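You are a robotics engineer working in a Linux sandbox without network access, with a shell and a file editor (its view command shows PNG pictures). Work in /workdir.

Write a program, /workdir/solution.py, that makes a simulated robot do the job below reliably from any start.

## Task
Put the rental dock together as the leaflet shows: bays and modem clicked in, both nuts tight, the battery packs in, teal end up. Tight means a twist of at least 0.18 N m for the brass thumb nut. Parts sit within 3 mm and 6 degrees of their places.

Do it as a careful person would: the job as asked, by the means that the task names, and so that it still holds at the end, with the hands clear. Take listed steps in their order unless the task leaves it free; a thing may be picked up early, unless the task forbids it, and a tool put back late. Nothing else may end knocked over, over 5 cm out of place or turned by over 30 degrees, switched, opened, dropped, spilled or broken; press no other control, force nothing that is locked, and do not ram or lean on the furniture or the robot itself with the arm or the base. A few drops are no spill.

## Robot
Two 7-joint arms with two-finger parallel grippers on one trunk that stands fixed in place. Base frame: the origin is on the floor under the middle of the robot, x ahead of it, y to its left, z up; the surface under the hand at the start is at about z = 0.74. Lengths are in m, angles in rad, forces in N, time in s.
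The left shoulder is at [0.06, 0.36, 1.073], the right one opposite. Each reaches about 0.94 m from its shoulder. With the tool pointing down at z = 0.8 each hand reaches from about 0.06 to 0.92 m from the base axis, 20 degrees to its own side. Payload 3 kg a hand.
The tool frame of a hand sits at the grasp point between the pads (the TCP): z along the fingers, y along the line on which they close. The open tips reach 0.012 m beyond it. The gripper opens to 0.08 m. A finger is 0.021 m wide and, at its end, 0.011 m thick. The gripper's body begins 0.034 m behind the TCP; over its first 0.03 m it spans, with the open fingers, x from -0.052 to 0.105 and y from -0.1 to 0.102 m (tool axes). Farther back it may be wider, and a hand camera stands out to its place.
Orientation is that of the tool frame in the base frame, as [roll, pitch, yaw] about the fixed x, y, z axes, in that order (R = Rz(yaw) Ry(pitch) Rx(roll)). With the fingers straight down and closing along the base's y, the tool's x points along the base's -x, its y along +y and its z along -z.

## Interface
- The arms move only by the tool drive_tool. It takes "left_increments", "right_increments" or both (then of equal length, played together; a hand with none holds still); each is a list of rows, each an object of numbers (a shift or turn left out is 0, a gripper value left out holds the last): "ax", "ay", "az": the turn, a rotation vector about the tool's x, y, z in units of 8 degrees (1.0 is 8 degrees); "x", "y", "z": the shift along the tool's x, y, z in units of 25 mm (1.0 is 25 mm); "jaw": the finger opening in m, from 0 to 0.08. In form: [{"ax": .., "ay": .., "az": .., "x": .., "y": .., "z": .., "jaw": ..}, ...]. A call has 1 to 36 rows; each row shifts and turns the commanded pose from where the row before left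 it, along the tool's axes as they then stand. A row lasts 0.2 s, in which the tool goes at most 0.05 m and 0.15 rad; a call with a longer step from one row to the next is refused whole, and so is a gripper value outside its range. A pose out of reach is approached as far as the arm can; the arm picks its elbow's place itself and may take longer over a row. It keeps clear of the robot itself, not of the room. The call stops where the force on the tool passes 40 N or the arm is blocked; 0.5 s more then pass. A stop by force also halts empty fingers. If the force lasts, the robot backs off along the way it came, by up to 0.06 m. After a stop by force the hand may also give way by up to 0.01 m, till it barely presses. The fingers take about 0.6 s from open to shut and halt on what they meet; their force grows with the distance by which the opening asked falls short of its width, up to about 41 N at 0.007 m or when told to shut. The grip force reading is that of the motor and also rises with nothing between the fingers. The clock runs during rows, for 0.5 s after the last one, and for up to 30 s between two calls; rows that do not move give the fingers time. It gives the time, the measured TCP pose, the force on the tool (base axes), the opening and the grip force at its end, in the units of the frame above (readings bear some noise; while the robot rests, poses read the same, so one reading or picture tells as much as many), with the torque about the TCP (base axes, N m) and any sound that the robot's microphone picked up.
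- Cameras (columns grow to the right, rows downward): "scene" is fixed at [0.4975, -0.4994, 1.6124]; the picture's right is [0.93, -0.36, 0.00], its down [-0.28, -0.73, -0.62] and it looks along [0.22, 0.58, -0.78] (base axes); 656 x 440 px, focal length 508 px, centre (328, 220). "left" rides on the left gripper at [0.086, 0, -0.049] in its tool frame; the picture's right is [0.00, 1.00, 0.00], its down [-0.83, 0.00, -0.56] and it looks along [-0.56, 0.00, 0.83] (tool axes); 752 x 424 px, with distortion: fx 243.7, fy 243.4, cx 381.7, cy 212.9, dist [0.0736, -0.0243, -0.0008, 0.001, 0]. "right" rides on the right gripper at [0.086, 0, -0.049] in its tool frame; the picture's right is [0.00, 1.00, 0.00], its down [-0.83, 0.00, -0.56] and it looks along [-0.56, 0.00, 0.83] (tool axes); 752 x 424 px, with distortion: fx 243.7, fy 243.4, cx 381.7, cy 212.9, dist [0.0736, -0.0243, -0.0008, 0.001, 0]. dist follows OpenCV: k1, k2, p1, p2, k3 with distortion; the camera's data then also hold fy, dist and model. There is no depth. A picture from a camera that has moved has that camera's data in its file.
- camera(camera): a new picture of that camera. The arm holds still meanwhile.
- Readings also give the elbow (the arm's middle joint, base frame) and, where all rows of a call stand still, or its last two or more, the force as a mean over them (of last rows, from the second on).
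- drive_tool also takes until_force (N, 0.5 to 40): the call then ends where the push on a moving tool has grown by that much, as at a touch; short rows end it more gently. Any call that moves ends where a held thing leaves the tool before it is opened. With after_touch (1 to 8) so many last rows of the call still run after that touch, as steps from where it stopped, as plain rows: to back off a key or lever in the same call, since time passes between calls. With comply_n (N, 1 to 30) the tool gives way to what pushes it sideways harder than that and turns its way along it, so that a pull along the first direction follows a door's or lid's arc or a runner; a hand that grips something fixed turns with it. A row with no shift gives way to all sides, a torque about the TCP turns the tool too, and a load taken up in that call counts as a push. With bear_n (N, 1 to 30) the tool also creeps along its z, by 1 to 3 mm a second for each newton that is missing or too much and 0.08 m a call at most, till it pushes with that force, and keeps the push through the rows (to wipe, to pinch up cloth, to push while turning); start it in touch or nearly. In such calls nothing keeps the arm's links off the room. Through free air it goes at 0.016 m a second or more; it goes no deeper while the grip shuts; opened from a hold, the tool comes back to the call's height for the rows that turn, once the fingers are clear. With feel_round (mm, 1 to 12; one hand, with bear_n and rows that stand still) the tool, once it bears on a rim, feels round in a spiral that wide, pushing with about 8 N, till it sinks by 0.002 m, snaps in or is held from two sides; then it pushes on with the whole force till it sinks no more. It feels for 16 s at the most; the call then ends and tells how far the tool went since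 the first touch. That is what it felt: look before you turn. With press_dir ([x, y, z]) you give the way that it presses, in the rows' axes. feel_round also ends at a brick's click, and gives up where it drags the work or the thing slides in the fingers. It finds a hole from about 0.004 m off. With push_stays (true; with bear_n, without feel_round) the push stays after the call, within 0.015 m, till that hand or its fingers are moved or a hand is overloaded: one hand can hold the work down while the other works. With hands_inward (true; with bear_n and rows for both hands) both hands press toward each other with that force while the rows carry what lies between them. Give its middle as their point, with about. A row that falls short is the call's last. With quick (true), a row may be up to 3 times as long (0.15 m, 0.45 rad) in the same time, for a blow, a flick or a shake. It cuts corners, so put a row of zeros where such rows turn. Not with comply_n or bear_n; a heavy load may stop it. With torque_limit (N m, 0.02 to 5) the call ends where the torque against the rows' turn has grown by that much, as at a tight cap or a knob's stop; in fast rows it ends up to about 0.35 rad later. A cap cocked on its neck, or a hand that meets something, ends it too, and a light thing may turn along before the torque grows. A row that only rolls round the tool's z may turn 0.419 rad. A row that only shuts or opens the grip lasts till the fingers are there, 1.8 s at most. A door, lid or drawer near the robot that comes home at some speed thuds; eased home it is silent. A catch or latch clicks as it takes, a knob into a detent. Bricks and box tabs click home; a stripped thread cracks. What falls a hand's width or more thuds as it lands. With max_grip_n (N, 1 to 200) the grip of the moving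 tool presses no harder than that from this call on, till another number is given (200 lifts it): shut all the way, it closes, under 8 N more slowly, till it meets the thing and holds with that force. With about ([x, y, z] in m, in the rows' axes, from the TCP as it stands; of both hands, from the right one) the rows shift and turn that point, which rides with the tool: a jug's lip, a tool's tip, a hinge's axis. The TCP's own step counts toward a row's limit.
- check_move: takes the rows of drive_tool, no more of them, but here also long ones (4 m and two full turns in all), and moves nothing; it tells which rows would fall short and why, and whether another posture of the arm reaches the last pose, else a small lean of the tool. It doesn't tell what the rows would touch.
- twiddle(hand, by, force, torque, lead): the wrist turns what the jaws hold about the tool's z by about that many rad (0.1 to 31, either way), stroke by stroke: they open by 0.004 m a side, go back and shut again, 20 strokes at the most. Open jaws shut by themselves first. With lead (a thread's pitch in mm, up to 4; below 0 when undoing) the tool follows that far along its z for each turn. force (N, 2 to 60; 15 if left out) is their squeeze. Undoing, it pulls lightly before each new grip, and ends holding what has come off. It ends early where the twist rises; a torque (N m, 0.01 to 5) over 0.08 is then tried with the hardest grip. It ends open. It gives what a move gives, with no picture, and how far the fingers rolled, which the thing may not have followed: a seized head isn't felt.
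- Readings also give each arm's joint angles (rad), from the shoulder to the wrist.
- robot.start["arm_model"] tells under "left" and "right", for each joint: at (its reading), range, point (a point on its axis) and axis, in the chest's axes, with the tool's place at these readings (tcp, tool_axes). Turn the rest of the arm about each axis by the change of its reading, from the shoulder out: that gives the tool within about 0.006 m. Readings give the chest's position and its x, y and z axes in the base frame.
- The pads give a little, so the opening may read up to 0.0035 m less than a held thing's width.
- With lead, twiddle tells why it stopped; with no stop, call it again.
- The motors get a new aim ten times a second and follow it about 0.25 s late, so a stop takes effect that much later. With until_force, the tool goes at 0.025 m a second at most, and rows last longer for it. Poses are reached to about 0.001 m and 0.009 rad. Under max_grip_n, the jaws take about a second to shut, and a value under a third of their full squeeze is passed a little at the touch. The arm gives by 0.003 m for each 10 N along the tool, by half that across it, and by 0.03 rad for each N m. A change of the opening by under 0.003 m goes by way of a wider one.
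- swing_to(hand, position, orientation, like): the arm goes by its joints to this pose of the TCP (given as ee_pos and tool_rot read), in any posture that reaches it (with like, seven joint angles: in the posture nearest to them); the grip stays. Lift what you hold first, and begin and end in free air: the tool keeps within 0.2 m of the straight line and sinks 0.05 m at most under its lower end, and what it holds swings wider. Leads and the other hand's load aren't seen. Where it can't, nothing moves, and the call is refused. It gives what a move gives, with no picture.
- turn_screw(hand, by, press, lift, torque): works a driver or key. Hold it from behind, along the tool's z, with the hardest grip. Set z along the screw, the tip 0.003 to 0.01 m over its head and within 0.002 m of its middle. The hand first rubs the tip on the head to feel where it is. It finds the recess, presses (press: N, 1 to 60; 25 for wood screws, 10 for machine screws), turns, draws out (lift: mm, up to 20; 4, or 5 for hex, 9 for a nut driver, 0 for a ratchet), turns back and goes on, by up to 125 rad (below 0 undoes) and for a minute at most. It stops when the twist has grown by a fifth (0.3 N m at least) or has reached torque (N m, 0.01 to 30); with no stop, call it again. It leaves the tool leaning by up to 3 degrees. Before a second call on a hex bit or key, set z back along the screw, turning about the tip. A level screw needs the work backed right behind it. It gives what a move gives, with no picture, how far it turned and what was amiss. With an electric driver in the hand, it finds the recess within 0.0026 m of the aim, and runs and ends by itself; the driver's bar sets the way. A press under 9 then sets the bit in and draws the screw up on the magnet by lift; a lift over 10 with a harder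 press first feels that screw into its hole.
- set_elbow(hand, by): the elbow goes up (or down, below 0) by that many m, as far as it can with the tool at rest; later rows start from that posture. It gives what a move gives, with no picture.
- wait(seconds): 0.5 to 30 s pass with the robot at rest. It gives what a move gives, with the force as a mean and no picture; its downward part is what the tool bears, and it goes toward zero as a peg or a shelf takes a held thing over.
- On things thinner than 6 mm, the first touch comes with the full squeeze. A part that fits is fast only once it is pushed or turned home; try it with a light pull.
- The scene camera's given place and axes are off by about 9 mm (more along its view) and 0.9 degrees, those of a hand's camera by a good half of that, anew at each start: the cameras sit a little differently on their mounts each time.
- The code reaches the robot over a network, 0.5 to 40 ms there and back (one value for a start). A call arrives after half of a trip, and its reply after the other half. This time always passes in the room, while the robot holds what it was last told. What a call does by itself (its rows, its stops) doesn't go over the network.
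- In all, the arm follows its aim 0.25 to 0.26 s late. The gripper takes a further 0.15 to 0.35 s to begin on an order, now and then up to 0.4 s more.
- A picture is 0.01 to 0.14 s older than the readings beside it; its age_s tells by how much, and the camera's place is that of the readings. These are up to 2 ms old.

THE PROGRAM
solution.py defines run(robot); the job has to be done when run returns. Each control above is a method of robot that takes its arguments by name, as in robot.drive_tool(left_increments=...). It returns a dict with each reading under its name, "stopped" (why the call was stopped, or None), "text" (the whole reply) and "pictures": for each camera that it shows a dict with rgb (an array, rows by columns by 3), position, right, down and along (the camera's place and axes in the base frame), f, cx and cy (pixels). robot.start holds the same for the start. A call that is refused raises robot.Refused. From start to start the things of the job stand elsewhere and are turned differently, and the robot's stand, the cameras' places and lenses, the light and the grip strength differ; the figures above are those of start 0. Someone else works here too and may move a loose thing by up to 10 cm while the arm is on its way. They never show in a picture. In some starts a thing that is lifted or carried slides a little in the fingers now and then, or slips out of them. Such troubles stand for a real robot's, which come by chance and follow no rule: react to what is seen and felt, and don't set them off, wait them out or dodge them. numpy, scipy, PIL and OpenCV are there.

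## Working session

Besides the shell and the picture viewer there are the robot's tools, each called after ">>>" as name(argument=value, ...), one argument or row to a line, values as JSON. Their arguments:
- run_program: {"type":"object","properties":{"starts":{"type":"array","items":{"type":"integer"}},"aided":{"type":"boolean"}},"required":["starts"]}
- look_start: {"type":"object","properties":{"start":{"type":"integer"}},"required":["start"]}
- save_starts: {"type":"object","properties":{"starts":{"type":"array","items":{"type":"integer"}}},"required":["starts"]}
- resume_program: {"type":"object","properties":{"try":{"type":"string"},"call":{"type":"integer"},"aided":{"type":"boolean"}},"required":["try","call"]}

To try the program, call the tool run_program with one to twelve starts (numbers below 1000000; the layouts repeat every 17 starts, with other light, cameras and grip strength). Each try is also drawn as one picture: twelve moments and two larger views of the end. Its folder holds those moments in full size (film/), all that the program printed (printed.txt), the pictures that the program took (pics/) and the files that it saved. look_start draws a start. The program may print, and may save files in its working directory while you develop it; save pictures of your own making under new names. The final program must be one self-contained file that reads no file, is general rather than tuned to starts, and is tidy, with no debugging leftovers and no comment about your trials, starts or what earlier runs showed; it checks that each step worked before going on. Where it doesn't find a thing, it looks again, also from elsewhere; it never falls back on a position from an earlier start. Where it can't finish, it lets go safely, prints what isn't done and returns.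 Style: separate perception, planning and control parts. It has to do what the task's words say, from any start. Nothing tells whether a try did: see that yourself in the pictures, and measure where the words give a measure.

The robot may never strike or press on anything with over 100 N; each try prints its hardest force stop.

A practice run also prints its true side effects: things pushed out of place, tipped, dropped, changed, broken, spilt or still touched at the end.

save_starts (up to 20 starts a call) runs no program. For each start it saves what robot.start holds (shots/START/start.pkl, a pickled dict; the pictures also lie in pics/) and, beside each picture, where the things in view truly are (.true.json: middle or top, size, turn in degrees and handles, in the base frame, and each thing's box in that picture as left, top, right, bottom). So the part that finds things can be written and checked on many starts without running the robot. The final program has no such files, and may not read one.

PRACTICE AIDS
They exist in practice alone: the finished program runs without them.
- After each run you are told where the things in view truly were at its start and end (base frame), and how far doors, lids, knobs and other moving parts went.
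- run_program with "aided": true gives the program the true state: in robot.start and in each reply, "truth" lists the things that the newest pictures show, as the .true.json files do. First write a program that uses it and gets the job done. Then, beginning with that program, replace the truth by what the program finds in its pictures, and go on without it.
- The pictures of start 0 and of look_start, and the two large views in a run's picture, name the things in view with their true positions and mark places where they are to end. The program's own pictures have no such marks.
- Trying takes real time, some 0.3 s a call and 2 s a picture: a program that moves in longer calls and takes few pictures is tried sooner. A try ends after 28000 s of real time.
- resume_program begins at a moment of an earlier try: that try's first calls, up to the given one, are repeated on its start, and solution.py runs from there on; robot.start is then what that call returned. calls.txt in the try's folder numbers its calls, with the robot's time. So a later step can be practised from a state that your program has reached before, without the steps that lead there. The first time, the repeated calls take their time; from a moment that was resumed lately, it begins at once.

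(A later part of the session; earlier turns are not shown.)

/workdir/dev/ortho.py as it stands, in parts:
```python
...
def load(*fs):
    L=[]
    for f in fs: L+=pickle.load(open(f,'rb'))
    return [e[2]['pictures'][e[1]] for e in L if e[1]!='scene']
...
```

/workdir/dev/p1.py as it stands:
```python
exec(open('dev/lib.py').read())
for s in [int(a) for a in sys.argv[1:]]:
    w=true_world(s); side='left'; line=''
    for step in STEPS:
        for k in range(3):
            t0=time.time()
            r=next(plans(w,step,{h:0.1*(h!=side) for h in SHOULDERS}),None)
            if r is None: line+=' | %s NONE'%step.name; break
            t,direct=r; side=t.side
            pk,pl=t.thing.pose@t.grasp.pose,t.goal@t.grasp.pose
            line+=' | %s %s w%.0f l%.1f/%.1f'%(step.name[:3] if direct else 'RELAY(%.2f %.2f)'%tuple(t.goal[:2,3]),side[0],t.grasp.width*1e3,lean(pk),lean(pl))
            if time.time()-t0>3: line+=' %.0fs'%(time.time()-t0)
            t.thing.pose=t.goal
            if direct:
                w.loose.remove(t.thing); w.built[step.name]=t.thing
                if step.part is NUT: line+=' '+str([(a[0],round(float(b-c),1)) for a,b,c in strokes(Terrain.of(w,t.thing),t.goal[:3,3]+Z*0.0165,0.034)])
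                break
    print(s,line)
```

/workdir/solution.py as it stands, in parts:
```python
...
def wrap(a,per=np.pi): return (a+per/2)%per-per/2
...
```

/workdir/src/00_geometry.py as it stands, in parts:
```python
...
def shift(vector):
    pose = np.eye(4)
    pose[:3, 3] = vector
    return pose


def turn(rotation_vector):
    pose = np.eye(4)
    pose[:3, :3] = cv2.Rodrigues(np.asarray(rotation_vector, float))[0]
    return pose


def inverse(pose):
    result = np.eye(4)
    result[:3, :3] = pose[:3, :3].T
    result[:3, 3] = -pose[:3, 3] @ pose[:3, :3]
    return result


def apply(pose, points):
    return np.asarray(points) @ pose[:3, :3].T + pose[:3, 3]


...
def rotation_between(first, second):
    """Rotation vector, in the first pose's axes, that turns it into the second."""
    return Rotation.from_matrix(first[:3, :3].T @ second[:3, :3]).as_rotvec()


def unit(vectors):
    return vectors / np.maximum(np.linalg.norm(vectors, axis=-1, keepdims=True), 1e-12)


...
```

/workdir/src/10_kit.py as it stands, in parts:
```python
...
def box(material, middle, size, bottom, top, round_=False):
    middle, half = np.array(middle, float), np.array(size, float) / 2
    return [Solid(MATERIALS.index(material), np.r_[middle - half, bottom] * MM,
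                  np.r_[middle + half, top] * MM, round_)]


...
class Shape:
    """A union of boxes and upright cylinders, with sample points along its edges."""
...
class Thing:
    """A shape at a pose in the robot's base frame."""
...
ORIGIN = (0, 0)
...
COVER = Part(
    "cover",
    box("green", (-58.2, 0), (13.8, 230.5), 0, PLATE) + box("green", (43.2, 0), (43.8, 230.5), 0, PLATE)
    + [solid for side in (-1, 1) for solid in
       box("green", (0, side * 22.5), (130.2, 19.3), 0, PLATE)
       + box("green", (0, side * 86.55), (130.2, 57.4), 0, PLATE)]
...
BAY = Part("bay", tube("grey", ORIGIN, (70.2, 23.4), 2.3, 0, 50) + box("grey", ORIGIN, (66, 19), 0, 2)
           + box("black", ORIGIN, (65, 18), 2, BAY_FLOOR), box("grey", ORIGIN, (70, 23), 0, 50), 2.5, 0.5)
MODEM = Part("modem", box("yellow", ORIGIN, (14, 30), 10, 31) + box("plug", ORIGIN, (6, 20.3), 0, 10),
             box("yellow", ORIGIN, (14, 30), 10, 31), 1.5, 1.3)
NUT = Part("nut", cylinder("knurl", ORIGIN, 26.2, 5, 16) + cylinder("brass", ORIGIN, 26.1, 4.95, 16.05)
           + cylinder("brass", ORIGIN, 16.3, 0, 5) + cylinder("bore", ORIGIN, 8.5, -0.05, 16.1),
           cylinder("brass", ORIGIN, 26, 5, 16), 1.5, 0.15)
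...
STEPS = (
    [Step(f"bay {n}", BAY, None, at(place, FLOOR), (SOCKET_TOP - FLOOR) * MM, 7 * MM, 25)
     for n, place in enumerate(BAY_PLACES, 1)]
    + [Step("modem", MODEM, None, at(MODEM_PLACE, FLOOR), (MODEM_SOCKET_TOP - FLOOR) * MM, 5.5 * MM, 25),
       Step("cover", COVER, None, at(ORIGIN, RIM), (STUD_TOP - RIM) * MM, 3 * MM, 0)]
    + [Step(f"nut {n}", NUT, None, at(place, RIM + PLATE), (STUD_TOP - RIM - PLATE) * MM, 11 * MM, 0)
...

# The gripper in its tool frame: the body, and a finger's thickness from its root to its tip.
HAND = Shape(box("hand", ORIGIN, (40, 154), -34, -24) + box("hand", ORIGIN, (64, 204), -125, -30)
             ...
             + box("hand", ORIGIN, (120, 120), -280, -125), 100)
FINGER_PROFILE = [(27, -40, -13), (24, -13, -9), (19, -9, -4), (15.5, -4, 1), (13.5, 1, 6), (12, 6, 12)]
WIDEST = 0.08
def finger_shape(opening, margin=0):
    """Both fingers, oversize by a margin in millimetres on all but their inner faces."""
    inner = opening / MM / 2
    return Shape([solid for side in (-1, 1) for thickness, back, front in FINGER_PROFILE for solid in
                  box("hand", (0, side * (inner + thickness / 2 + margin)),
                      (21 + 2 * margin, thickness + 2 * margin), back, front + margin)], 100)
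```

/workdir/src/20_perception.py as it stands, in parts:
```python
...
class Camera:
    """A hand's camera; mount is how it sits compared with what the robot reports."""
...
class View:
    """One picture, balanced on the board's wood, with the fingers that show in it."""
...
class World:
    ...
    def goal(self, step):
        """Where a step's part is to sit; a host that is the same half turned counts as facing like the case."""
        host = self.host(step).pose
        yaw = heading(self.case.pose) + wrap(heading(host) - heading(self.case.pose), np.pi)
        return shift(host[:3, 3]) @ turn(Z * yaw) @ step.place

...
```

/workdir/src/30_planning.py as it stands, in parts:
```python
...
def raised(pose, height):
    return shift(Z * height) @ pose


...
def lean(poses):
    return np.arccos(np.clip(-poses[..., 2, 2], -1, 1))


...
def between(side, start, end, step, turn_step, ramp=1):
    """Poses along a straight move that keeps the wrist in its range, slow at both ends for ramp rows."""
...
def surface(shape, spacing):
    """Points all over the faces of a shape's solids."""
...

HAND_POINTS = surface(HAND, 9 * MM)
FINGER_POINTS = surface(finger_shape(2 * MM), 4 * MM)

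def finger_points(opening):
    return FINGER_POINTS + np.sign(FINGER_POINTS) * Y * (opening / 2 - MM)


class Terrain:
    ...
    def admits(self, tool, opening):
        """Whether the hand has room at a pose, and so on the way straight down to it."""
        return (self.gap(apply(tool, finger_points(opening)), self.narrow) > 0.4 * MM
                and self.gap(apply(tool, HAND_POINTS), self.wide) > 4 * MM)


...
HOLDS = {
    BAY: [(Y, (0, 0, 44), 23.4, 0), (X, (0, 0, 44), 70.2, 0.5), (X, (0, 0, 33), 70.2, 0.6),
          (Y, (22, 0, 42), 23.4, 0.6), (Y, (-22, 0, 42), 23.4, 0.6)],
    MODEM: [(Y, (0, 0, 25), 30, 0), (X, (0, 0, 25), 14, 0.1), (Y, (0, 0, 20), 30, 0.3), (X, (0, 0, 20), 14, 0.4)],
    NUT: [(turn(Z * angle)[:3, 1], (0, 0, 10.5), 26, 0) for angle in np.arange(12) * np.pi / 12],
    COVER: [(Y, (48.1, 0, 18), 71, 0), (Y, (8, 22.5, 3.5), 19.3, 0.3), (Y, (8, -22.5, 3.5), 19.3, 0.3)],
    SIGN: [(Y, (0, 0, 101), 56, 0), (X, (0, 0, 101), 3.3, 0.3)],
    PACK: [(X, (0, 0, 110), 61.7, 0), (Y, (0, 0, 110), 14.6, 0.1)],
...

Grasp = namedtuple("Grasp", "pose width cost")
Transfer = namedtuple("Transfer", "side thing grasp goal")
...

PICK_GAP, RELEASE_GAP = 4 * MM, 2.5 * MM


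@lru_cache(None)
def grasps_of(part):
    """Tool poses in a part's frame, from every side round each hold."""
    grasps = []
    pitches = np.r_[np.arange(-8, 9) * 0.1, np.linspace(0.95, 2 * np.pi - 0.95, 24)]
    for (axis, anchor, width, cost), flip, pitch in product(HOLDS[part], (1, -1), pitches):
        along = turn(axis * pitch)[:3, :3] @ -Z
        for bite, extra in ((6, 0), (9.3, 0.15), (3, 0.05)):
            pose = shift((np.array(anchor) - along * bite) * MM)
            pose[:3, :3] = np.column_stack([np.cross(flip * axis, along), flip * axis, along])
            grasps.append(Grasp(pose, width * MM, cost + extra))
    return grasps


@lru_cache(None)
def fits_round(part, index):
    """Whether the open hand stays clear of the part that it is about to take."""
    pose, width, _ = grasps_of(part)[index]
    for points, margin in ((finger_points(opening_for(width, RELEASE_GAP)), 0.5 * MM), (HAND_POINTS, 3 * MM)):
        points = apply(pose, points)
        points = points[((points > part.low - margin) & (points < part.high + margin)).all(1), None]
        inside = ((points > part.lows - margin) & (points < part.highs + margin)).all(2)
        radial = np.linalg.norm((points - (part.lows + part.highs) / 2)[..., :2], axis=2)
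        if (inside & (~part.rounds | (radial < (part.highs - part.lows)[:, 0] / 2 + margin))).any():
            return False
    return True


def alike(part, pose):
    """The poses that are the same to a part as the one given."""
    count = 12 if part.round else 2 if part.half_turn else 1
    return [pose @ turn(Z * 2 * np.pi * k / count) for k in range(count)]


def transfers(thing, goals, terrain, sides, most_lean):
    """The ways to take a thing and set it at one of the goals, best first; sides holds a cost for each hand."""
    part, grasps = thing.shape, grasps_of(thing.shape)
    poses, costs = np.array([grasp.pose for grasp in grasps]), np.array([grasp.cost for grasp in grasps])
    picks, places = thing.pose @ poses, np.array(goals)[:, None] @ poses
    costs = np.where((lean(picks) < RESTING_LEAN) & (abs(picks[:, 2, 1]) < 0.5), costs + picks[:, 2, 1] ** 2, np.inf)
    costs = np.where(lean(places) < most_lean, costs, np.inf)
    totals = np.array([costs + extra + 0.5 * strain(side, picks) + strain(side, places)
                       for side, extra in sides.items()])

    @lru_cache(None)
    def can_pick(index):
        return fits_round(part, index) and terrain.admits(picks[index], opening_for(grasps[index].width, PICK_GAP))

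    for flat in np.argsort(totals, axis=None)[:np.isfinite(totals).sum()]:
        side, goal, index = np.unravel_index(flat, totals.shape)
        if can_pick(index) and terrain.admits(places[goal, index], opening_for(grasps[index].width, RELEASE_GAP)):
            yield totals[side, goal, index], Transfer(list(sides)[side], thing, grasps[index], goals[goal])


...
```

```bash
cd /workdir && grep -l -i "capsule" dev/* tmp/*.py 2>/dev/null; cat dev/e16.py dev/e17.py | head -70; ls runs/017_start0/film runs/016_start0/film; tail -30 runs/016_start0/printed.txt | cut -c1-260
```

```text
def run(robot):
    b=Bot(robot)
    t0=time.time(); c0=time.process_time()
    print(list(robot.start.keys()))
    for i in range(3):
        b.move('left',[0.5,0.45,1.05],down()); b.move('left',[0.55,0.15,1.05],down())
    t1=time.time(); k=b.last['clock']
    for i in range(4): b.pic('left')
    t2=time.time()
    b.last=robot.wait(seconds=10)
    t3=time.time()
    a=np.random.rand(400,400); 
    for i in range(50): a@a
    t4=time.time()
    b.last=robot.wait(seconds=0.5)
    print('moves',t1-t0,'sim',k,'pics',t2-t1,'wait10',t3-t2,'matmul',t4-t3,time.process_time()-c0,b.last['clock'],'abs',t0%1000,time.time()%1000)
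def wristdist(h,p,R):
    sh=np.array([0.06,0.36 if h=='left' else -0.36,1.073])
    z=R[:,2]; d=p-0.207*z-sh; a=d@z; e=d-a*z; n=np.linalg.norm(e); e/=n
    q=np.arctan2(np.cross(e,-R[:,0])@-z,e@-R[:,0])
    return np.hypot(a,n-0.088), q if h=='left' else -q
def chk(b,h,p,R,via=()):
    p0,R0=b.pose(h); rows=[]
    for p1,R1 in list(via)+[(p,R)]:
        d=R0.T@(p1-p0)/0.025; a=Rot.from_matrix(R0.T@R1).as_rotvec()/np.radians(8)
        rows.append(dict(x=d[0],y=d[1],z=d[2],ax=a[0],ay=a[1],az=a[2])); p0,R0=p1,R1
    t=time.time()
    r=b.r.check_move(**{h+'_increments':[{k:float(v) for k,v in r.items()} for r in rows]})
    return r,time.time()-t
def run(robot):
    b=Bot(robot)
    b.move('left',[0.4,0.5,1.05],down())
    h='right'
    r,t=chk(b,h,np.array([0.9,-0.3,0.852]),down(np.pi/2),[(np.array([0.86,-0.3,0.95]),down(np.pi/2))]); print(r,t)
    r,t=chk(b,h,np.array([0.8,-0.3,0.852]),down(np.pi/2)); print(r,t)
    r,t=chk(b,h,np.array([0.6,-0.3,0.852]),down(-2.2)); print(r,t)
    for name,z,yaw,lean,az,ld in [('sign',0.852,np.pi/2,0,0.07,0),('vert',0.78,0,0,0.4,0),('lean20',0.78,0,0.35,0.0,0),('lean20az',0.78,0,0.35,0.4,0),('lean35az',0.78,0,0.6,0.38,0),('flip35',0.78,np.pi,0.6,0.38,0),('flip45',0.78,np.pi,0.8,0.38,0),('flip45r',0.78,np.pi,0.8,0.0,0),('az45',0.78,0.8,0.5,0.0,0.8),('az-45',0.78,-0.8,0.5,0.0,-0.8)]:
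        R=down(yaw,lean,ld); lo,hi=0.74,0.93
        P=lambda d:np.array([0.06+d*np.cos(az),-0.36+d*np.sin(az),z])
        for i in range(7):
            d=(lo+hi)/2
            r,t=chk(b,h,P(d),R,[(P(0.65)+[0,0,0.15],down(yaw/2)),(P(d)+[0,0,0.08],R)])
            if 'short' in r['text'] and 'no row' not in r['text'].lower() : hi=d; txt=r['text']
            else: lo=d
        print(name,round(lo,4),np.round(wristdist(h,P(lo),R),4),txt[:150])
    # actual
    R=down(np.pi/2)
    for x in (0.84,0.85,0.86,0.865,0.87):
        b.move(h,[x,-0.3,0.90],R); b.show(h); print(b.last['right_joint angles'],wristdist(h,*b.pose(h)))
    R=down(np.pi,0.65,0)
    b.move(h,[0.75,-0.1,0.95],down(2.0))
    for x in (0.85,0.87,0.88,0.89,0.9):
        b.move(h,[x,-0.04,0.82],R); b.show(h); print(b.last['right_joint angles'],wristdist(h,*b.pose(h)))
    b.pic(h)
runs/016_start0/film:
00_189s.png
01_200s.png
02_213s.png
03_239s.png
04_253s.png
05_268s.png
06_283s.png
07_298s.png
08_315s.png
09_351s.png
10_370s.png
11_388s.png

runs/017_start0/film:
00_210s.png
01_278s.png
02_343s.png
03_343s.png
04_398s.png
05_419s.png
06_442s.png
07_466s.png
08_491s.png
09_491s.png
10_518s.png
11_520s.png
## stroke 30 [(' nut', [0.636, 0.157, 0.808], 134.0, 0, [0.8, 0.816]), ('case', [0.651, 0.062, 0.783], -90.0, 0, [0.748, 0.819])] [0.6357, 0.1566, 0.8232] [3.14, -0.004, 1.953] [-3.0, 1.5, 1.1] [0.0, -0.03, 0.01] 0.0233 358.4  []
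## stroke 31 [(' nut', [0.636, 0.157, 0.808], 65.0, 0, [0.8, 0.816]), ('case', [0.651, 0.062, 0.783], -90.0, 0, [0.748, 0.819])] [0.6361, 0.1555, 0.8233] [3.138, 0.002, 1.956] [2.4, -3.9, -0.5] [-0.01, 0.01, -0.01] 0.0249 363.2  []
## stroke 32 [(' nut', [0.636, 0.157, 0.808], 43.0, 0, [0.8, 0.816]), ('case', [0.651, 0.062, 0.783], -90.0, 0, [0.748, 0.819])] [0.6357, 0.1566, 0.8248] [3.133, 0.003, 2.719] [-0.4, 1.3, -0.1] [0.02, 0.0, -0.01] 0.0232 367.9 stopped in row 5 (left hand): the 
## fine 0 [(' nut', [0.636, 0.157, 0.808], 41.0, 0, [0.8, 0.816]), ('case', [0.651, 0.062, 0.783], -90.0, 0, [0.748, 0.819])] [0.6357, 0.1565, 0.8248] [3.133, 0.003, 2.676] [-0.7, -0.3, 0.1] [-0.02, 0.01, 0.04] 0.0232 368.6  []
## fine 1 [(' nut', [0.636, 0.157, 0.808], 39.0, 0, [0.8, 0.816]), ('case', [0.651, 0.062, 0.783], -90.0, 0, [0.748, 0.819])] [0.6357, 0.1565, 0.8248] [3.133, 0.004, 2.639] [-1.3, 0.3, 1.4] [-0.05, 0.0, 0.11] 0.0232 369.3  []
## fine 2 [(' nut', [0.636, 0.157, 0.808], 36.0, 0, [0.8, 0.816]), ('case', [0.651, 0.062, 0.783], -90.0, 0, [0.748, 0.819])] [0.6357, 0.1565, 0.8248] [3.134, 0.005, 2.599] [1.6, -0.2, -0.6] [0.02, 0.08, 0.08] 0.0232 370.0  []
## fine 3 [(' nut', [0.636, 0.157, 0.808], 34.0, 0, [0.8, 0.816]), ('case', [0.651, 0.062, 0.783], -90.0, 0, [0.748, 0.819])] [0.6357, 0.1565, 0.8248] [3.134, 0.003, 2.564] [-2.8, 0.9, -0.2] [-0.07, -0.01, 0.21] 0.0232 370.7  []
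## fine 4 [(' nut', [0.636, 0.157, 0.808], 32.0, 0, [0.8, 0.816]), ('case', [0.651, 0.062, 0.783], -90.0, 0, [0.748, 0.819])] [0.6357, 0.1565, 0.8248] [3.135, 0.004, 2.522] [-0.1, 0.9, 0.6] [0.06, 0.11, 0.15] 0.0232 371.4  []
## fine 5 [(' nut', [0.636, 0.157, 0.808], 30.0, 0, [0.8, 0.816]), ('case', [0.651, 0.062, 0.783], -90.0, 0, [0.748, 0.819])] [0.6357, 0.1565, 0.8248] [3.134, 0.004, 2.484] [0.8, -1.6, 0.1] [-0.02, -0.05, 0.2] 0.0232 372.1  []
## fine 6 [(' nut', [0.636, 0.157, 0.808], 28.0, 0, [0.8, 0.816]), ('case', [0.651, 0.062, 0.783], -90.0, 0, [0.748, 0.819])] [0.6357, 0.1565, 0.8248] [3.135, 0.003, 2.447] [1.1, 0.1, -0.7] [-0.09, 0.07, 0.32] 0.0232 372.9  []
## fine 7 [(' nut', [0.636, 0.157, 0.808], 26.0, 0, [0.8, 0.816]), ('case', [0.651, 0.062, 0.783], -90.0, 0, [0.748, 0.819])] [0.6358, 0.1565, 0.8248] [3.136, 0.004, 2.411] [0.5, -0.4, -0.2] [-0.03, 0.0, 0.28] 0.0232 373.6  []
## fine 8 [(' nut', [0.636, 0.157, 0.808], 24.0, 0, [0.8, 0.816]), ('case', [0.651, 0.062, 0.783], -90.0, 0, [0.748, 0.819])] [0.6358, 0.1564, 0.8247] [3.133, 0.0, 2.368] [-0.4, 1.5, 0.2] [-0.11, 0.1, 0.37] 0.0232 374.4  []
## fine 9 [(' nut', [0.636, 0.157, 0.808], 22.0, 0, [0.8, 0.816]), ('case', [0.651, 0.062, 0.783], -90.0, 0, [0.748, 0.819])] [0.6357, 0.1565, 0.8247] [3.133, 0.002, 2.328] [3.8, -1.2, 0.1] [-0.04, 0.05, 0.48] 0.0233 375.1  []
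## fine 10 [(' nut', [0.636, 0.157, 0.808], 21.0, 0, [0.8, 0.816]), ('case', [0.651, 0.062, 0.783], -90.0, 0, [0.748, 0.819])] [0.6357, 0.1565, 0.8247] [3.135, 0.003, 2.29] [1.0, -0.8, 0.2] [-0.1, 0.17, 0.5] 0.0233 375.8  []
## fine 11 [(' nut', [0.636, 0.157, 0.808], 19.0, 0, [0.8, 0.816]), ('case', [0.651, 0.062, 0.783], -90.0, 0, [0.748, 0.819])] [0.6357, 0.1565, 0.8247] [3.135, 0.004, 2.255] [2.2, -0.7, -0.1] [0.05, -0.13, 0.53] 0.0233 376.5  []
## fine 12 [(' nut', [0.636, 0.157, 0.808], 17.0, 0, [0.8, 0.816]), ('case', [0.651, 0.062, 0.783], -90.0, 0, [0.748, 0.819])] [0.6357, 0.1565, 0.8247] [3.133, 0.002, 2.212] [-1.0, -0.9, -0.3] [-0.04, -0.16, 0.5] 0.0233 377.2  []
## fine 13 [(' nut', [0.636, 0.157, 0.808], 17.0, 0, [0.8, 0.816]), ('case', [0.651, 0.062, 0.783], -90.0, 0, [0.748, 0.819])] [0.6357, 0.1565, 0.8247] [3.133, 0.002, 2.174] [2.6, -1.0, 0.1] [-0.01, 0.01, 0.67] 0.0237 377.9  []
## fine 14 [(' nut', [0.636, 0.157, 0.808], 16.0, 0, [0.8, 0.816]), ('case', [0.651, 0.062, 0.783], -90.0, 0, [0.748, 0.819])] [0.6357, 0.1567, 0.8247] [3.135, 0.003, 2.136] [1.1, 0.1, -0.3] [-0.11, 0.19, 0.58] 0.0237 378.6  []
## fine 15 [(' nut', [0.636, 0.157, 0.808], 16.0, 0, [0.8, 0.816]), ('case', [0.651, 0.062, 0.783], -90.0, 0, [0.748, 0.819])] [0.6357, 0.1566, 0.8247] [3.135, 0.0, 2.094] [0.9, -0.3, 1.0] [-0.06, 0.12, 0.57] 0.0242 379.4  []
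## fine 16 [(' nut', [0.636, 0.157, 0.808], 16.0, 0, [0.8, 0.816]), ('case', [0.651, 0.062, 0.783], -90.0, 0, [0.748, 0.819])] [0.6356, 0.1569, 0.8248] [3.136, 0.0, 2.049] [-2.1, 1.7, -0.2] [-0.01, -0.12, 0.23] 0.0241 380.8  []
## fine 17 [(' nut', [0.636, 0.157, 0.808], 16.0, 0, [0.8, 0.816]), ('case', [0.651, 0.062, 0.783], -90.0, 0, [0.748, 0.819])] [0.6357, 0.1568, 0.8248] [3.135, -0.005, 2.013] [0.2, -0.6, -2.8] [-0.03, 0.06, 0.47] 0.0241 381.5  []
## fine 18 [(' nut', [0.636, 0.157, 0.808], 16.0, 0, [0.8, 0.816]), ('case', [0.651, 0.062, 0.783], -90.0, 0, [0.748, 0.819])] [0.6357, 0.1569, 0.8249] [3.138, -0.005, 1.967] [-0.7, 0.8, -0.5] [-0.11, 0.26, 0.32] 0.0245 382.2  []
## fine 19 [(' nut', [0.636, 0.157, 0.808], 15.0, 0, [0.8, 0.816]), ('case', [0.651, 0.062, 0.783], -90.0, 0, [0.748, 0.819])] [0.6357, 0.1566, 0.825] [3.134, 0.0, 1.928] [0.9, 1.9, -2.2] [-0.01, -0.04, 0.39] 0.0247 382.9  []
## fine 20 [(' nut', [0.636, 0.157, 0.808], 15.0, 0, [0.8, 0.816]), ('case', [0.651, 0.062, 0.783], -90.0, 0, [0.748, 0.819])] [0.6358, 0.1564, 0.8251] [3.133, -0.005, 1.885] [0.7, 0.5, -2.4] [-0.07, 0.11, 0.33] 0.0248 383.8  []
## fine 21 [(' nut', [0.636, 0.157, 0.808], 15.0, 0, [0.8, 0.816]), ('case', [0.651, 0.062, 0.783], -90.0, 0, [0.748, 0.819])] [0.6358, 0.1565, 0.8251] [3.136, -0.005, 1.849] [-0.7, -0.2, -1.9] [-0.03, -0.11, 0.19] 0.0248 384.5  []
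## fine 22 [(' nut', [0.636, 0.157, 0.808], 15.0, 0, [0.8, 0.816]), ('case', [0.651, 0.062, 0.783], -90.0, 0, [0.748, 0.819])] [0.6357, 0.1567, 0.8252] [3.136, 0.0, 1.806] [0.8, 0.8, -2.1] [-0.06, 0.22, 0.23] 0.0248 385.2  []
## fine 23 [(' nut', [0.636, 0.157, 0.808], 15.0, 0, [0.8, 0.816]), ('case', [0.651, 0.062, 0.783], -90.0, 0, [0.748, 0.819])] [0.6358, 0.1564, 0.8253] [3.135, -0.004, 1.757] [0.9, 0.4, 0.8] [-0.02, -0.08, 0.18] 0.0247 386.6  []
## fine 24 [(' nut', [0.636, 0.157, 0.808], 15.0, 0, [0.8, 0.816]), ('case', [0.651, 0.062, 0.783], -90.0, 0, [0.748, 0.819])] [0.6358, 0.1564, 0.8252] [3.136, -0.002, 1.719] [-0.3, -1.9, 1.8] [-0.04, 0.05, 0.2] 0.0244 387.4  []
jaw 0.0400 left [0.6358 0.1568 0.8247] [3.133, -0.009, 1.719]  F [0.3, 0.4, 0.6] T [-0.01, 0.05, -0.02] w 0.0403 0.1 t 388.3 []
## open [(' nut', [0.636, 0.157, 0.808], 15.0, 0, [0.8, 0.816]), ('case', [0.651, 0.062, 0.783], -90.0, 0, [0.748, 0.819])] [0.6358, 0.1568, 0.8247] [3.133, -0.009, 1.719] [0.3, 0.4, 0.6] [-0.01, 0.05, -0.02] 0.0403 388.3  []
```

View /workdir/runs/017_start0/film.png

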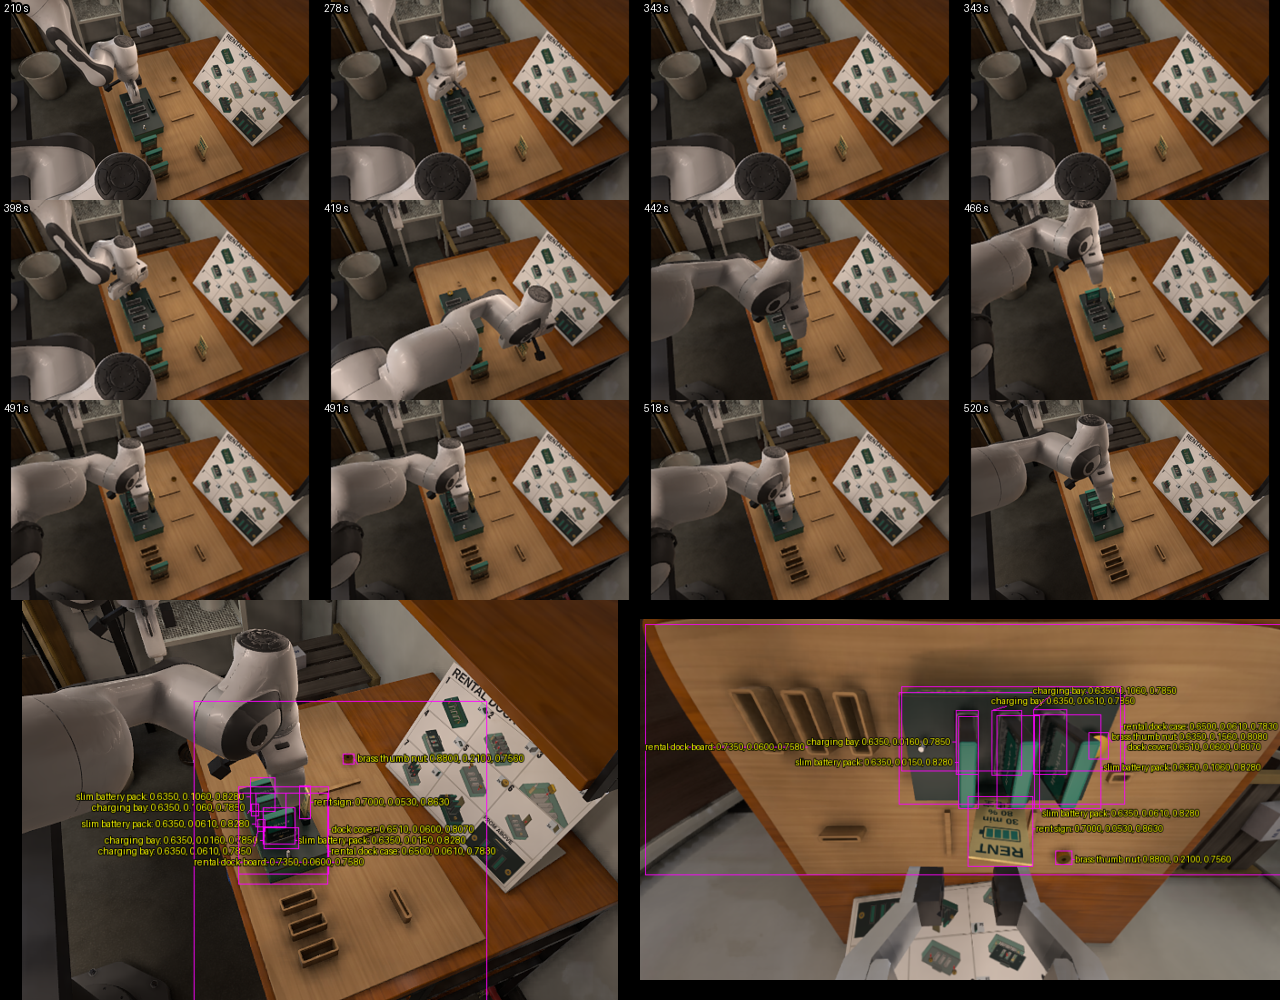

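```bash
cd /workdir && for i in 3 4 5 6 7 8 9 10 11 12 13 15; do echo "== e$i: $(wc -l < dev/e$i.py) lines: $(grep -o "press([^)]*)\|until_force=[0-9.]*" dev/e$i.py | sort | uniq -c | tr '\n' ' ' | cut -c1-200)"; done; ls tmp; python - <<'E'
import pickle
st=pickle.load(open('shots/0/start.pkl','rb'))
print(st.keys()); print(str(st['arm_model'])[:1500])
E
```

```text
== e3: 42 lines:       2 until_force=12       2 until_force=5 
== e4: 52 lines:       1 until_force=2       2 until_force=3 
== e5: 27 lines:       2 until_force=3 
== e6: 45 lines:       1 press(b,h,2)       1 press(b,h,25)       1 press(b,h,25,tag='off %.4f'%off[2])       1 press(b,h,5,tag='off %.4f'%off[2])       1 until_force=3 
== e7: 31 lines:       1 press(b,h,2)       1 press(b,h,25)       1 press(b,h,5,tag='off %.4f'%off[2])       1 until_force=3 
== e8: 21 lines:       1 press(b,h,10,0.04,tag='off %.4f'%off[2])       1 press(b,h,4,0.04,tag='off %.4f'%off[2]) 
== e9: 15 lines: 
== e10: 30 lines:       1 until_force=15       2 until_force=2       1 until_force=35       1 until_force=5 
== e11: 19 lines:       1 until_force=25 
== e12: 24 lines:       1 press(b,h,25)       1 press(b,h,4,0.04,tag='off %.4f'%off[2])       1 press(b,h,6,0.04,tag='off %.4f'%off[2]) 
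== e13: 21 lines:       1 press(b,h,4,tag='off %.4f'%off[2]) 
== e15: 38 lines:       1 press(b,h,20,0.04,tag='off %.4f'%off[2])       1 press(b,h,4,0.04,tag='off %.4f'%off[2])       1 press(b,h,4,0.06,step=0.002,tag='off %.4f'%off[2])       1 press(b,h,8,0.04,tag='off %.4f'%off[
a.png
b.png
ba.npy
bay.png
c.png
colours.pkl
cover.png
leaf.png
m1.png
meas.pkl
mounts.pkl
o1
o2
dict_keys(['stopped', 'text', 'clock', 'left_ee_pos', 'left_tool_rot', 'left_wrist_force', 'left_ft_torque', 'left_width', 'left_grasp_force', 'left_joint angles', 'left_elbow', 'right_ee_pos', 'right_tool_rot', 'right_wrist_force', 'right_ft_torque', 'right_width', 'right_grasp_force', 'right_joint angles', 'right_elbow', 'chest position', 'chest axes', 'pictures', 'arm_model'])
{'left': {'at': [0.04817, -0.1103, 0.05829, 2.31884, 0.00803, 0.93288, 0.1014], 'range': [[-2.86234, 2.86234], [-1.72788, 1.72788], [-2.86234, 2.86234], [0.10472, 3.03687], [-2.86234, 2.86234], [-0.57596, 3.12414], [-3.64774, 2.07694]], 'point': [[0.06, 0.36, 0.0], [0.06, 0.36, 0.0], [0.0253, 0.3617, 0.3141], [0.1068, 0.3529, 0.3231], [0.4625, 0.3161, 0.1608], [0.4625, 0.3161, 0.1608], [0.5501, 0.3072, 0.0538]], 'axis': [[0.0, 0.0, -1.0], [0.0482, 0.9988, 0.0], [0.1099, -0.0053, -0.9939], [0.106, 0.9943, 0.0064], [-0.7993, 0.0814, 0.5955], [0.1013, 0.9949, 0.0], [0.0, 0.0, 1.0]], 'slides': [False, False, False, False, False, False, False], 'tcp': [0.5501, 0.3072, -0.0462], 'tool_axes': [[-1.0, 0.0, 0.0], [0.0, 1.0, 0.0], [0.0, 0.0, -1.0]]}, 'right': {'at': [0.34156, -0.04241, 0.12339, 2.0443, 0.00576, 1.13918, 0.46234], 'range': [[-2.86234, 2.86234], [-1.72788, 1.72788], [-2.86234, 2.86234], [0.10472, 3.03687], [-2.86234, 2.86234], [-0.57596, 3.12414], [-3.64774, 2.07694]], 'point': [[0.06, -0.36, 0.0], [0.06, -0.36, 0.0], [0.0474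, -0.3645, 0.3157], [0.1211, -0.3275, 0.3192], [0.4639, -0.1561, 0.2335], [0.4639, -0.1561, 0.2335], [0.5427, -0.1168, 0.1265]], 'axis': [[0.0, 0.0, 1.0], [-0.3349, 0.9422, 0.0], [-0.0399, -0.0142, 0.9991], [-0.4483, 0.8939, -0.0052], [0.8129, 0.4052, -0.4182], [-0.4462, 0.895, 0.0], [0.0, 0.0, -1.0]], 'slides': [False, False, False, False, False, False, False], 'tcp': [0.5427, -0.1168, 0.0265], 'tool_axes': [[-1.0, -0.0001, 0.0], [-0.0001, 1.0, 0.0]
```

```bash
cd /workdir && cat > src/40_control.py <<'E'

# ======================================================================================
# Control: the arms.
# ======================================================================================

class Trouble(Exception):
    """A step did not go as planned."""


def rows_through(start, poses):
    """The rows of drive_tool that lead the tool from a pose through the others."""
    rows = []
    for before, after in zip([start, *poses], poses):
        step = np.r_[(inverse(before) @ after)[:3, 3] / 0.025, rotation_between(before, after) / np.radians(8)]
        rows.append(dict(zip(("x", "y", "z", "ax", "ay", "az"), map(float, step))))
    return rows


class Link:
    """The robot with its newest readings."""

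    def __init__(self, robot):
        self.robot, self.readings = robot, robot.start

    def call(self, control, **arguments):
        try:
            self.readings = getattr(self.robot, control)(**arguments)
        except self.robot.Refused as refusal:
            raise Trouble(f"the robot refused {control}: {refusal}") from refusal
        return self.readings


class Arm:
    """One arm. While it carries a thing, hold is the thing's pose in the tool frame."""

    MOST_ROWS = 36

    def __init__(self, link, side):
        self.link, self.side, self.camera = link, side, Camera()
        self.load = self.hold = None

    def reading(self, name):
        return np.array(self.link.readings[f"{self.side}_{name}"])

    @property
    def pose(self):
        pose = shift(self.reading("ee_pos"))
        pose[:3, :3] = Rotation.from_euler("xyz", self.reading("tool_rot")).as_matrix()
        return pose

    @property
    def opening(self):
        return float(self.reading("width"))

    def drive(self, rows, **options):
        """Plays rows; returns why they were stopped, if they were."""
        for first in range(0, len(rows), self.MOST_ROWS):
            reply = self.link.call("drive_tool", **{f"{self.side}_increments": rows[first:first + self.MOST_ROWS]},
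                                   **options)
            if self.load:
                self.load.pose = self.pose @ self.hold
            if reply["stopped"]:
                return reply["stopped"]
        return None

    def _path(self, corners, step, turn_step, ramp):
        return [pose for start, end in zip([self.pose, *corners], corners) if not np.allclose(start, end)
                for pose in between(self.side, start, end, step, turn_step, ramp)]

    def can_follow(self, corners):
        rows = rows_through(self.pose, self._path(corners, 0.3, 1.0, 1))
        try:
            reply = self.link.robot.check_move(**{f"{self.side}_increments": rows})
        except self.link.robot.Refused:
            return False
        return "every row is in reach" in reply["text"]

    def glide(self, *corners, step=0.04):
        """Moves through free air in straight lines."""
        stopped = self.drive(rows_through(self.pose, self._path(corners, step, 0.14, 3)))
        if stopped or np.linalg.norm((self.pose - corners[-1])[:3, 3]) > 0.012:
            raise Trouble(f"the {self.side} arm did not get where it was sent ({stopped})")

    def align(self, pose, point=(0, 0, 0), tolerance=0.25 * MM):
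        """Comes to a pose in free air so that a point of the tool frame is exactly in its place."""
        for _ in range(4):
            miss = apply(pose, point) - apply(self.pose, point)
            angle = np.linalg.norm(rotation_between(self.pose, pose))
            if np.linalg.norm(miss[:2]) < tolerance and abs(miss[2]) < MM and angle < 0.012:
                return
            self.glide(pose, step=0.015)

    def feel(self, pose, force, step=MM):
        """Moves to a pose unless the push grows by force on the way; returns whether it did."""
        return bool(self.drive(rows_through(self.pose, self._path([pose], step, 0.02, 1)), until_force=force))

    def grip(self, opening):
        self.drive([{"jaw": float(opening)}])

    def view(self, picture):
        return View(picture, self.camera, [Thing(finger_shape(self.opening, 1.5), self.pose)])

    def look(self):
        """A picture, taken once the arm has come to rest."""
        for _ in range(4):
            before = self.pose
            self.link.call("wait", seconds=0.5)
            if abs(self.pose - before)[:3, 3].max() < 0.35 * MM and abs(self.pose - before).max() < 0.003:
                break
        if self.load:
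            self.load.pose = self.pose @ self.hold
        return self.view(self.link.robot.camera(camera=self.side)["pictures"][self.side])
E
cat > dev/e19.py <<'E'
def run(robot):
    link=Link(robot); arms={s:Arm(link,s) for s in SHOULDERS}; a=arms['left']
    arms['right'].glide(PARKING['right'])
    stud=np.array([0.635,0.055,0.819]); d=np.radians(75)
    a.grip(0.0)
    pts=[(x,y) for y in (0,25,45,70,88,98,106) for x in (-56,-47,-38,-29,-20,0,20,29,38,47,65,82,100) if np.hypot(x,y)>=36 and (abs(x)<40 or y<50) and (y<100 or abs(x)<25)]
    def yaw(p): return wrap(d+np.arctan2(p[1],p[0])+0.9+0.25)-1.15
    pts=[(x,-y) for x,y in pts]
    a.glide(shift(stud+[0,0.1,0.12])@DOWN)
    res={}
    for x,y in sorted(pts,key=yaw):
        R=turn(Z*yaw((x,y)))@DOWN
        T=shift(stud-apply(R,[x*MM,y*MM,0])-Z*0.018)@R
        if not res: a.glide(raised(T,0.1))
        a.glide(T)
        hit=a.feel(raised(T,-0.039),2.5,2*MM)
        res[x,y]=(a.pose[2,3]-0.819)*1e3 if hit else np.nan
        a.glide(raised(a.pose,T[2,3]-a.pose[2,3]))
    xs=sorted({x for x,y in res})
    print('   ',*['%5d'%x for x in xs])
    for y in sorted({y for x,y in res}): print('%4d'%y,*['%5.0f'%res[x,y] if (x,y) in res else '     ' for x in xs])
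E
cat src/[0-4]*.py dev/e19.py > solution.py; python -c "import solution"
```

```text
(no output)
```

>>> run_program(
  starts=[1],
  aided=true,
)

```text
start 1: the program ran to its end; ended at 305 s after 169 calls; force stops 0; side effects: none; picture: runs/021_start1/film.png
truly, at the start (base frame, m): dock cover middle [0.8, -0.126, 0.771], turned 92.0 degrees; rent sign middle [0.815, -0.3, 0.803], turned -90.0 degrees; slim battery pack middle [0.625, -0.22, 0.808], turned -90.0 degrees; slim battery pack middle [0.625, -0.275, 0.808], turned -90.0 degrees; slim battery pack middle [0.625, -0.33, 0.808], turned -90.0 degrees; charging bay middle [0.865, 0.219, 0.773], turned -5.0 degrees; charging bay middle [0.789, 0.298, 0.773], turned -119.0 degrees; charging bay middle [0.6, 0.323, 0.773], turned -59.0 degrees; modem plug middle [0.818, 0.246, 0.763], turned 159.0 degrees; brass thumb nut middle [0.851, 0.15, 0.756], turned -14.0 degrees; brass thumb nut middle [0.714, 0.112, 0.756], turned 164.0 degrees; rental dock case middle [0.65, -0.04, 0.783], turned -90.0 degrees; rental dock board middle [0.735, -0.04, 0.758], turned -90.0 degrees
truly, at the end (base frame, m): dock cover middle [0.8, -0.126, 0.771], turned 92.0 degrees; rent sign middle [0.815, -0.3, 0.803], turned -90.0 degrees; slim battery pack middle [0.625, -0.22, 0.808], turned -90.0 degrees; slim battery pack middle [0.625, -0.275, 0.808], turned -90.0 degrees; slim battery pack middle [0.625, -0.33, 0.808], turned -90.0 degrees; charging bay middle [0.865, 0.219, 0.773], turned -5.0 degrees; charging bay middle [0.789, 0.298, 0.773], turned -119.0 degrees; charging bay middle [0.6, 0.323, 0.773], turned -59.0 degrees; modem plug middle [0.818, 0.246, 0.763], turned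 160.0 degrees; brass thumb nut middle [0.851, 0.15, 0.756], turned -14.0 degrees; brass thumb nut middle [0.714, 0.112, 0.756], turned 164.0 degrees; rental dock case middle [0.65, -0.04, 0.783], turned -90.0 degrees; rental dock board middle [0.735, -0.04, 0.758], turned -90.0 degrees
      -56   -47   -38   -29   -20     0    20    29    38    47    65    82   100
-106                           nan   -51   -56                                    
 -98               nan   -35   -34   -34   -34   -34   -55                        
 -88               -48   -34   -34   -33   -34   -34   -51                        
 -70               -37   -31   -28   -24   -29   -32   -39                        
 -45   -55   -45   -36   -30   -27   -24   -27   -32   -39   -48   -50   nan   nan
 -25   -58   -52   -46   -29                     -29   -50   -48   -51   nan   nan
   0   -50   -45   -45                                 -36   -49   nan   -56   -53
```

```bash
cd /workdir && python - <<'E'
s=open('src/10_kit.py').read()
i=s.index("# The gripper in its tool frame"); j=s.index("FINGER_PROFILE")
s=s[:i]+'''# The gripper in its tool frame: boxes and balls for its body, a finger's thickness from root to tip.
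HAND = Shape(box("hand", ORIGIN, (64, 204), -125, -33) + box("hand", (6, 0), (124, 94), -125, -44)
             + box("hand", (89, 0), (42, 32), -110, -49) + box("hand", ORIGIN, (120, 120), -280, -125), 100)
HAND_BALLS, BALL_RADIUS = np.array([(0, y, -74) for y in (-57, -25, 25, 57)]) * MM, 50 * MM
'''+s[j:]
open('src/10_kit.py','w').write(s)
s=open('src/30_planning.py').read()
s=s.replace('''HAND_POINTS = surface(HAND, 9 * MM)
''','''BALL_POINTS = BALL_RADIUS * unit(surface(Shape(box("hand", ORIGIN, (2, 2), -1, 1)), 0.2 * MM))
HAND_POINTS = np.vstack([surface(HAND, 9 * MM), *(middle + BALL_POINTS for middle in HAND_BALLS)])
''')
s=s.replace('''    NUT: [(turn(Z * angle)[:3, 1], (0, 0, 10.5), 26, 0) for angle in np.arange(12) * np.pi / 12],
    COVER: [(Y, (48.1, 0, 18), 71, 0), (Y, (8, 22.5, 3.5), 19.3, 0.3), (Y, (8, -22.5, 3.5), 19.3, 0.3)],
''','''    NUT: [(turn(Z * angle)[:3, 1], (0, 0, height), 26, cost)
          for angle in np.arange(12) * np.pi / 12 for height, cost in ((10.5, 0), (12.5, 0.25))],
    COVER: [(Y, (48.1, 0, 18), 71, 0)]
    + [(Y, (x, y, 3.5), 19.3, cost) for x, cost in ((6, 0.3), (-12, 0.7)) for y in (-22.5, 22.5)],
''')
i=s.index("Grasp = namedtuple"); j=s.index("def alike")
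s=s[:i]+'''PICK_GAP, RELEASE_GAP = 4 * MM, 2.5 * MM

# The tool's pose in a part's frame as it closes and as it holds: the two differ where there is
# room for the hand only askew, so that the closing fingers turn the part.
Grasp = namedtuple("Grasp", "closing holding width opening cost")
Transfer = namedtuple("Transfer", "side thing grasp goal")


def opening_for(width, gap):
    return min(width + 2 * gap, WIDEST)


@lru_cache(None)
def grasps_of(part):
    """Grasps from every side round each hold."""
    grasps = []
    pitches = np.r_[np.arange(-8, 9) * 0.1, np.linspace(0.95, 2 * np.pi - 0.95, 24)]
    bites = ((6, 0), (3, 0.05), (9.3, 0.15))
    for (axis, anchor, width, cost), flip, pitch, (bite, extra) in product(HOLDS[part], (1, -1), pitches, bites):
        along = turn(axis * pitch)[:3, :3] @ -Z
        pose = shift((np.array(anchor) - along * bite) * MM)
        pose[:3, :3] = np.column_stack([np.cross(flip * axis, along), flip * axis, along])
        for skew in (0, -0.2, 0.2, -0.4, 0.4) if part in (BAY, MODEM) and abs(pitch) < 0.9 else (0,):
            opening = opening_for((width + 21 * abs(np.sin(skew))) / np.cos(skew) * MM, PICK_GAP)
            grasps.append(Grasp(turn(Z * skew) @ pose, pose, width * MM, opening, cost + extra + 2.5 * abs(skew)))
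    return grasps


@lru_cache(None)
def fits_round(part, index):
    """Whether the open hand stays clear of the part that it is about to take."""
    grasp = grasps_of(part)[index]
    for points, margin in ((finger_points(grasp.opening), 1.5 * MM), (HAND_POINTS, 3 * MM)):
        points = apply(grasp.closing, points)
        points = points[((points > part.low - margin) & (points < part.high + margin)).all(1), None]
        inside = ((points > part.lows - margin) & (points < part.highs + margin)).all(2)
        radial = np.linalg.norm((points - (part.lows + part.highs) / 2)[..., :2], axis=2)
        if (inside & (~part.rounds | (radial < (part.highs - part.lows)[:, 0] / 2 + margin))).any():
            return False
    return True


'''+s[j:]
s=s.replace('''    poses, costs = np.array([grasp.pose for grasp in grasps]), np.array([grasp.cost for grasp in grasps])
    picks, places = thing.pose @ poses, np.array(goals)[:, None] @ poses
''','''    closing, holding, _, openings, costs = map(np.array, zip(*grasps))
    picks, places = thing.pose @ closing, np.array(goals)[:, None] @ holding
''').replace("terrain.admits(picks[index], opening_for(grasps[index].width, PICK_GAP))","terrain.admits(picks[index], openings[index])")
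open('src/30_planning.py','w').write(s)
s=open('dev/p1.py').read()
s=s.replace("t.thing.pose@t.grasp.pose,t.goal@t.grasp.pose","t.thing.pose@t.grasp.closing,t.goal@t.grasp.holding").replace("lean(pl))","lean(pl))+(' SKEW' if t.grasp.closing is not t.grasp.holding and not np.allclose(t.grasp.closing,t.grasp.holding) else '')").replace("    for step in STEPS:\n","    for step in STEPS[:7]:\n").replace("' | %s %s w%.0f l%.1f/%.1f'","'|%s %s w%.0f l%.1f/%.1f'")
open('dev/p1.py','w').write(s)
E
export OMP_NUM_THREADS=1; python dev/p1.py 0 1 2 3 4 5 6 7 8 > tmp/o1 2>&1 & python dev/p1.py 9 10 11 12 13 14 15 16 >tmp/o2 2>&1; wait; cat tmp/o1 tmp/o2 | sed 's/|bay l w23 l0.0\/0.0//g; s/ \[(.l., 2.4), (.r., 2.4)\]//'
```

```text
Traceback (most recent call last):
  File "/workdir/dev/p1.py", line 1, in <module>
    exec(open('dev/lib.py').read())
    ~~~~^^^^^^^^^^^^^^^^^^^^^^^^^^^
  File "<string>", line 2, in <module>
  File "/workdir/src/30_planning.py", line 73, in <module>
    BALL_POINTS = BALL_RADIUS * unit(surface(Shape(box("hand", ORIGIN, (2, 2), -1, 1)), 0.2 * MM))
                                             ~~~~~^^^^^^^^^^^^^^^^^^^^^^^^^^^^^^^^^^^^
  File "/workdir/src/10_kit.py", line 71, in __init__
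    self.edges = edges = Edges(*map(np.array, zip(*samples)))
                         ~~~~~^^^^^^^^^^^^^^^^^^^^^^^^^^^^^^^
TypeError: Edges.__new__() missing 6 required positional arguments: 'point', 'along', 'first', 'second', 'radius', and 'solid'
Traceback (most recent call last):
  File "/workdir/dev/p1.py", line 1, in <module>
    exec(open('dev/lib.py').read())
    ~~~~^^^^^^^^^^^^^^^^^^^^^^^^^^^
  File "<string>", line 2, in <module>
  File "/workdir/src/30_planning.py", line 73, in <module>
    BALL_POINTS = BALL_RADIUS * unit(surface(Shape(box("hand", ORIGIN, (2, 2), -1, 1)), 0.2 * MM))
                                             ~~~~~^^^^^^^^^^^^^^^^^^^^^^^^^^^^^^^^^^^^
  File "/workdir/src/10_kit.py", line 71, in __init__
    self.edges = edges = Edges(*map(np.array, zip(*samples)))
                         ~~~~~^^^^^^^^^^^^^^^^^^^^^^^^^^^^^^^
TypeError: Edges.__new__() missing 6 required positional arguments: 'point', 'along', 'first', 'second', 'radius', and 'solid'
```

```bash
cd /workdir && sed -i 's/ORIGIN, (2, 2), -1, 1)), 0.2 \* MM))/ORIGIN, (20, 20), -10, 10)), 2 * MM))/' src/30_planning.py
export OMP_NUM_THREADS=1; python dev/p1.py 0 1 2 3 4 5 6 7 8 > tmp/o1 2>&1 & python dev/p1.py 9 10 11 12 13 14 15 16 >tmp/o2 2>&1; wait; cat tmp/o1 tmp/o2 | sed 's/|bay l w23 l0.0\/0.0//g; s/ \[(.l., 2.4), (.r., 2.4)\]//'
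```

```text
0 |RELAY(0.61 0.28) l w14 l0.3/0.3 SKEW 23s|mod l w30 l0.0/0.0|cov l w71 l0.4/0.4|nut l w26 l0.0/0.0|nut l w26 l0.3/0.3 [('l', 0.8)]
1 |bay l w70 l0.2/0.2|mod l w30 l0.0/0.0|cov r w71 l0.0/0.0|nut l w26 l0.2/0.2|nut l w26 l0.1/0.1 [('l', 0.8)]
2 |bay l w70 l0.4/0.4 SKEW|mod l w30 l0.1/0.1 SKEW|cov r w71 l0.1/0.1|nut l w26 l0.1/0.1|nut l w26 l1.1/0.5 []
3 |bay l w70 l0.3/0.3 SKEW|mod l w30 l0.0/0.0|cov r w71 l0.5/0.5|nut r w26 l0.0/0.0|nut l w26 l0.0/0.0 [('l', 0.8)]
4 |mod l w30 l0.0/0.0|RELAY(0.81 -0.09) l w19 l0.6/0.6 4s|cov r w71 l0.3/0.3|nut r w26 l0.0/0.0 [('r', 2.4), ('l', 2.4)]|nut r w26 l0.0/0.0 [('l', 0.8)]
5 |bay l w23 l0.4/0.4|mod l w30 l0.0/0.0 | cover NONE|nut l w26 l0.0/0.0|nut l w26 l0.1/0.1 [('l', 0.8)]
6 |mod l w30 l0.0/0.0|cov r w71 l0.1/0.1|nut l w26 l0.0/0.0|nut l w26 l0.2/0.2 [('l', 0.8)]
7 |bay l w70 l0.1/0.1|mod l w30 l0.1/0.1|cov l w71 l0.4/0.4|nut l w26 l0.0/0.0|nut l w26 l0.0/0.0 [('l', 0.8)]
8 |bay l w23 l0.1/0.1|mod l w30 l0.1/0.1 SKEW|cov r w71 l0.4/0.4|nut r w26 l0.0/0.0 [('r', 2.4), ('l', 2.4)]|nut r w26 l0.0/0.0 [('r', 0.3)]
9 |bay l w23 l0.2/0.2|mod l w30 l0.0/0.0|cov r w71 l0.5/0.5|nut l w26 l0.0/0.0|nut l w26 l0.0/0.0 [('l', 0.8)]
10 |mod l w30 l0.0/0.0|cov l w71 l0.4/0.4|nut l w26 l0.0/0.0|nut l w26 l0.4/0.4 [('l', 0.8)]
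11 |mod l w30 l0.0/0.0|cov l w71 l0.1/0.1|nut l w26 l0.0/0.0|nut l w26 l0.8/0.1 [('l', 0.8)]
12 |mod l w30 l0.1/0.1 SKEW|RELAY(0.86 0.20) l w71 l0.4/0.4|cov l w71 l0.1/0.1|nut l w26 l0.0/0.0|nut l w26 l0.1/0.1 [('l', 0.8)]
13 |mod l w30 l0.0/0.0|cov r w71 l0.5/0.5|nut r w26 l0.2/0.2|nut l w26 l0.0/0.0 [('l', 0.8)]
14 |mod l w30 l0.0/0.0|RELAY(0.81 -0.04) r w19 l0.5/0.5|cov r w71 l0.4/0.4|nut r w26 l0.0/0.0|nut l w26 l0.1/0.1 [('l', 0.8)]
15 |mod r w30 l0.3/0.3 SKEW|cov r w71 l0.1/0.1|nut r w26 l0.0/0.0 [('r', 2.4), ('l', 2.4)]|nut l w26 l0.3/0.3 [('l', 0.8)]
16 |bay l w70 l0.1/0.1|mod l w30 l0.3/0.3|cov l w71 l0.2/0.2|nut l w26 l0.0/0.0|nut l w26 l0.0/0.0 [('l', 0.8)]
```

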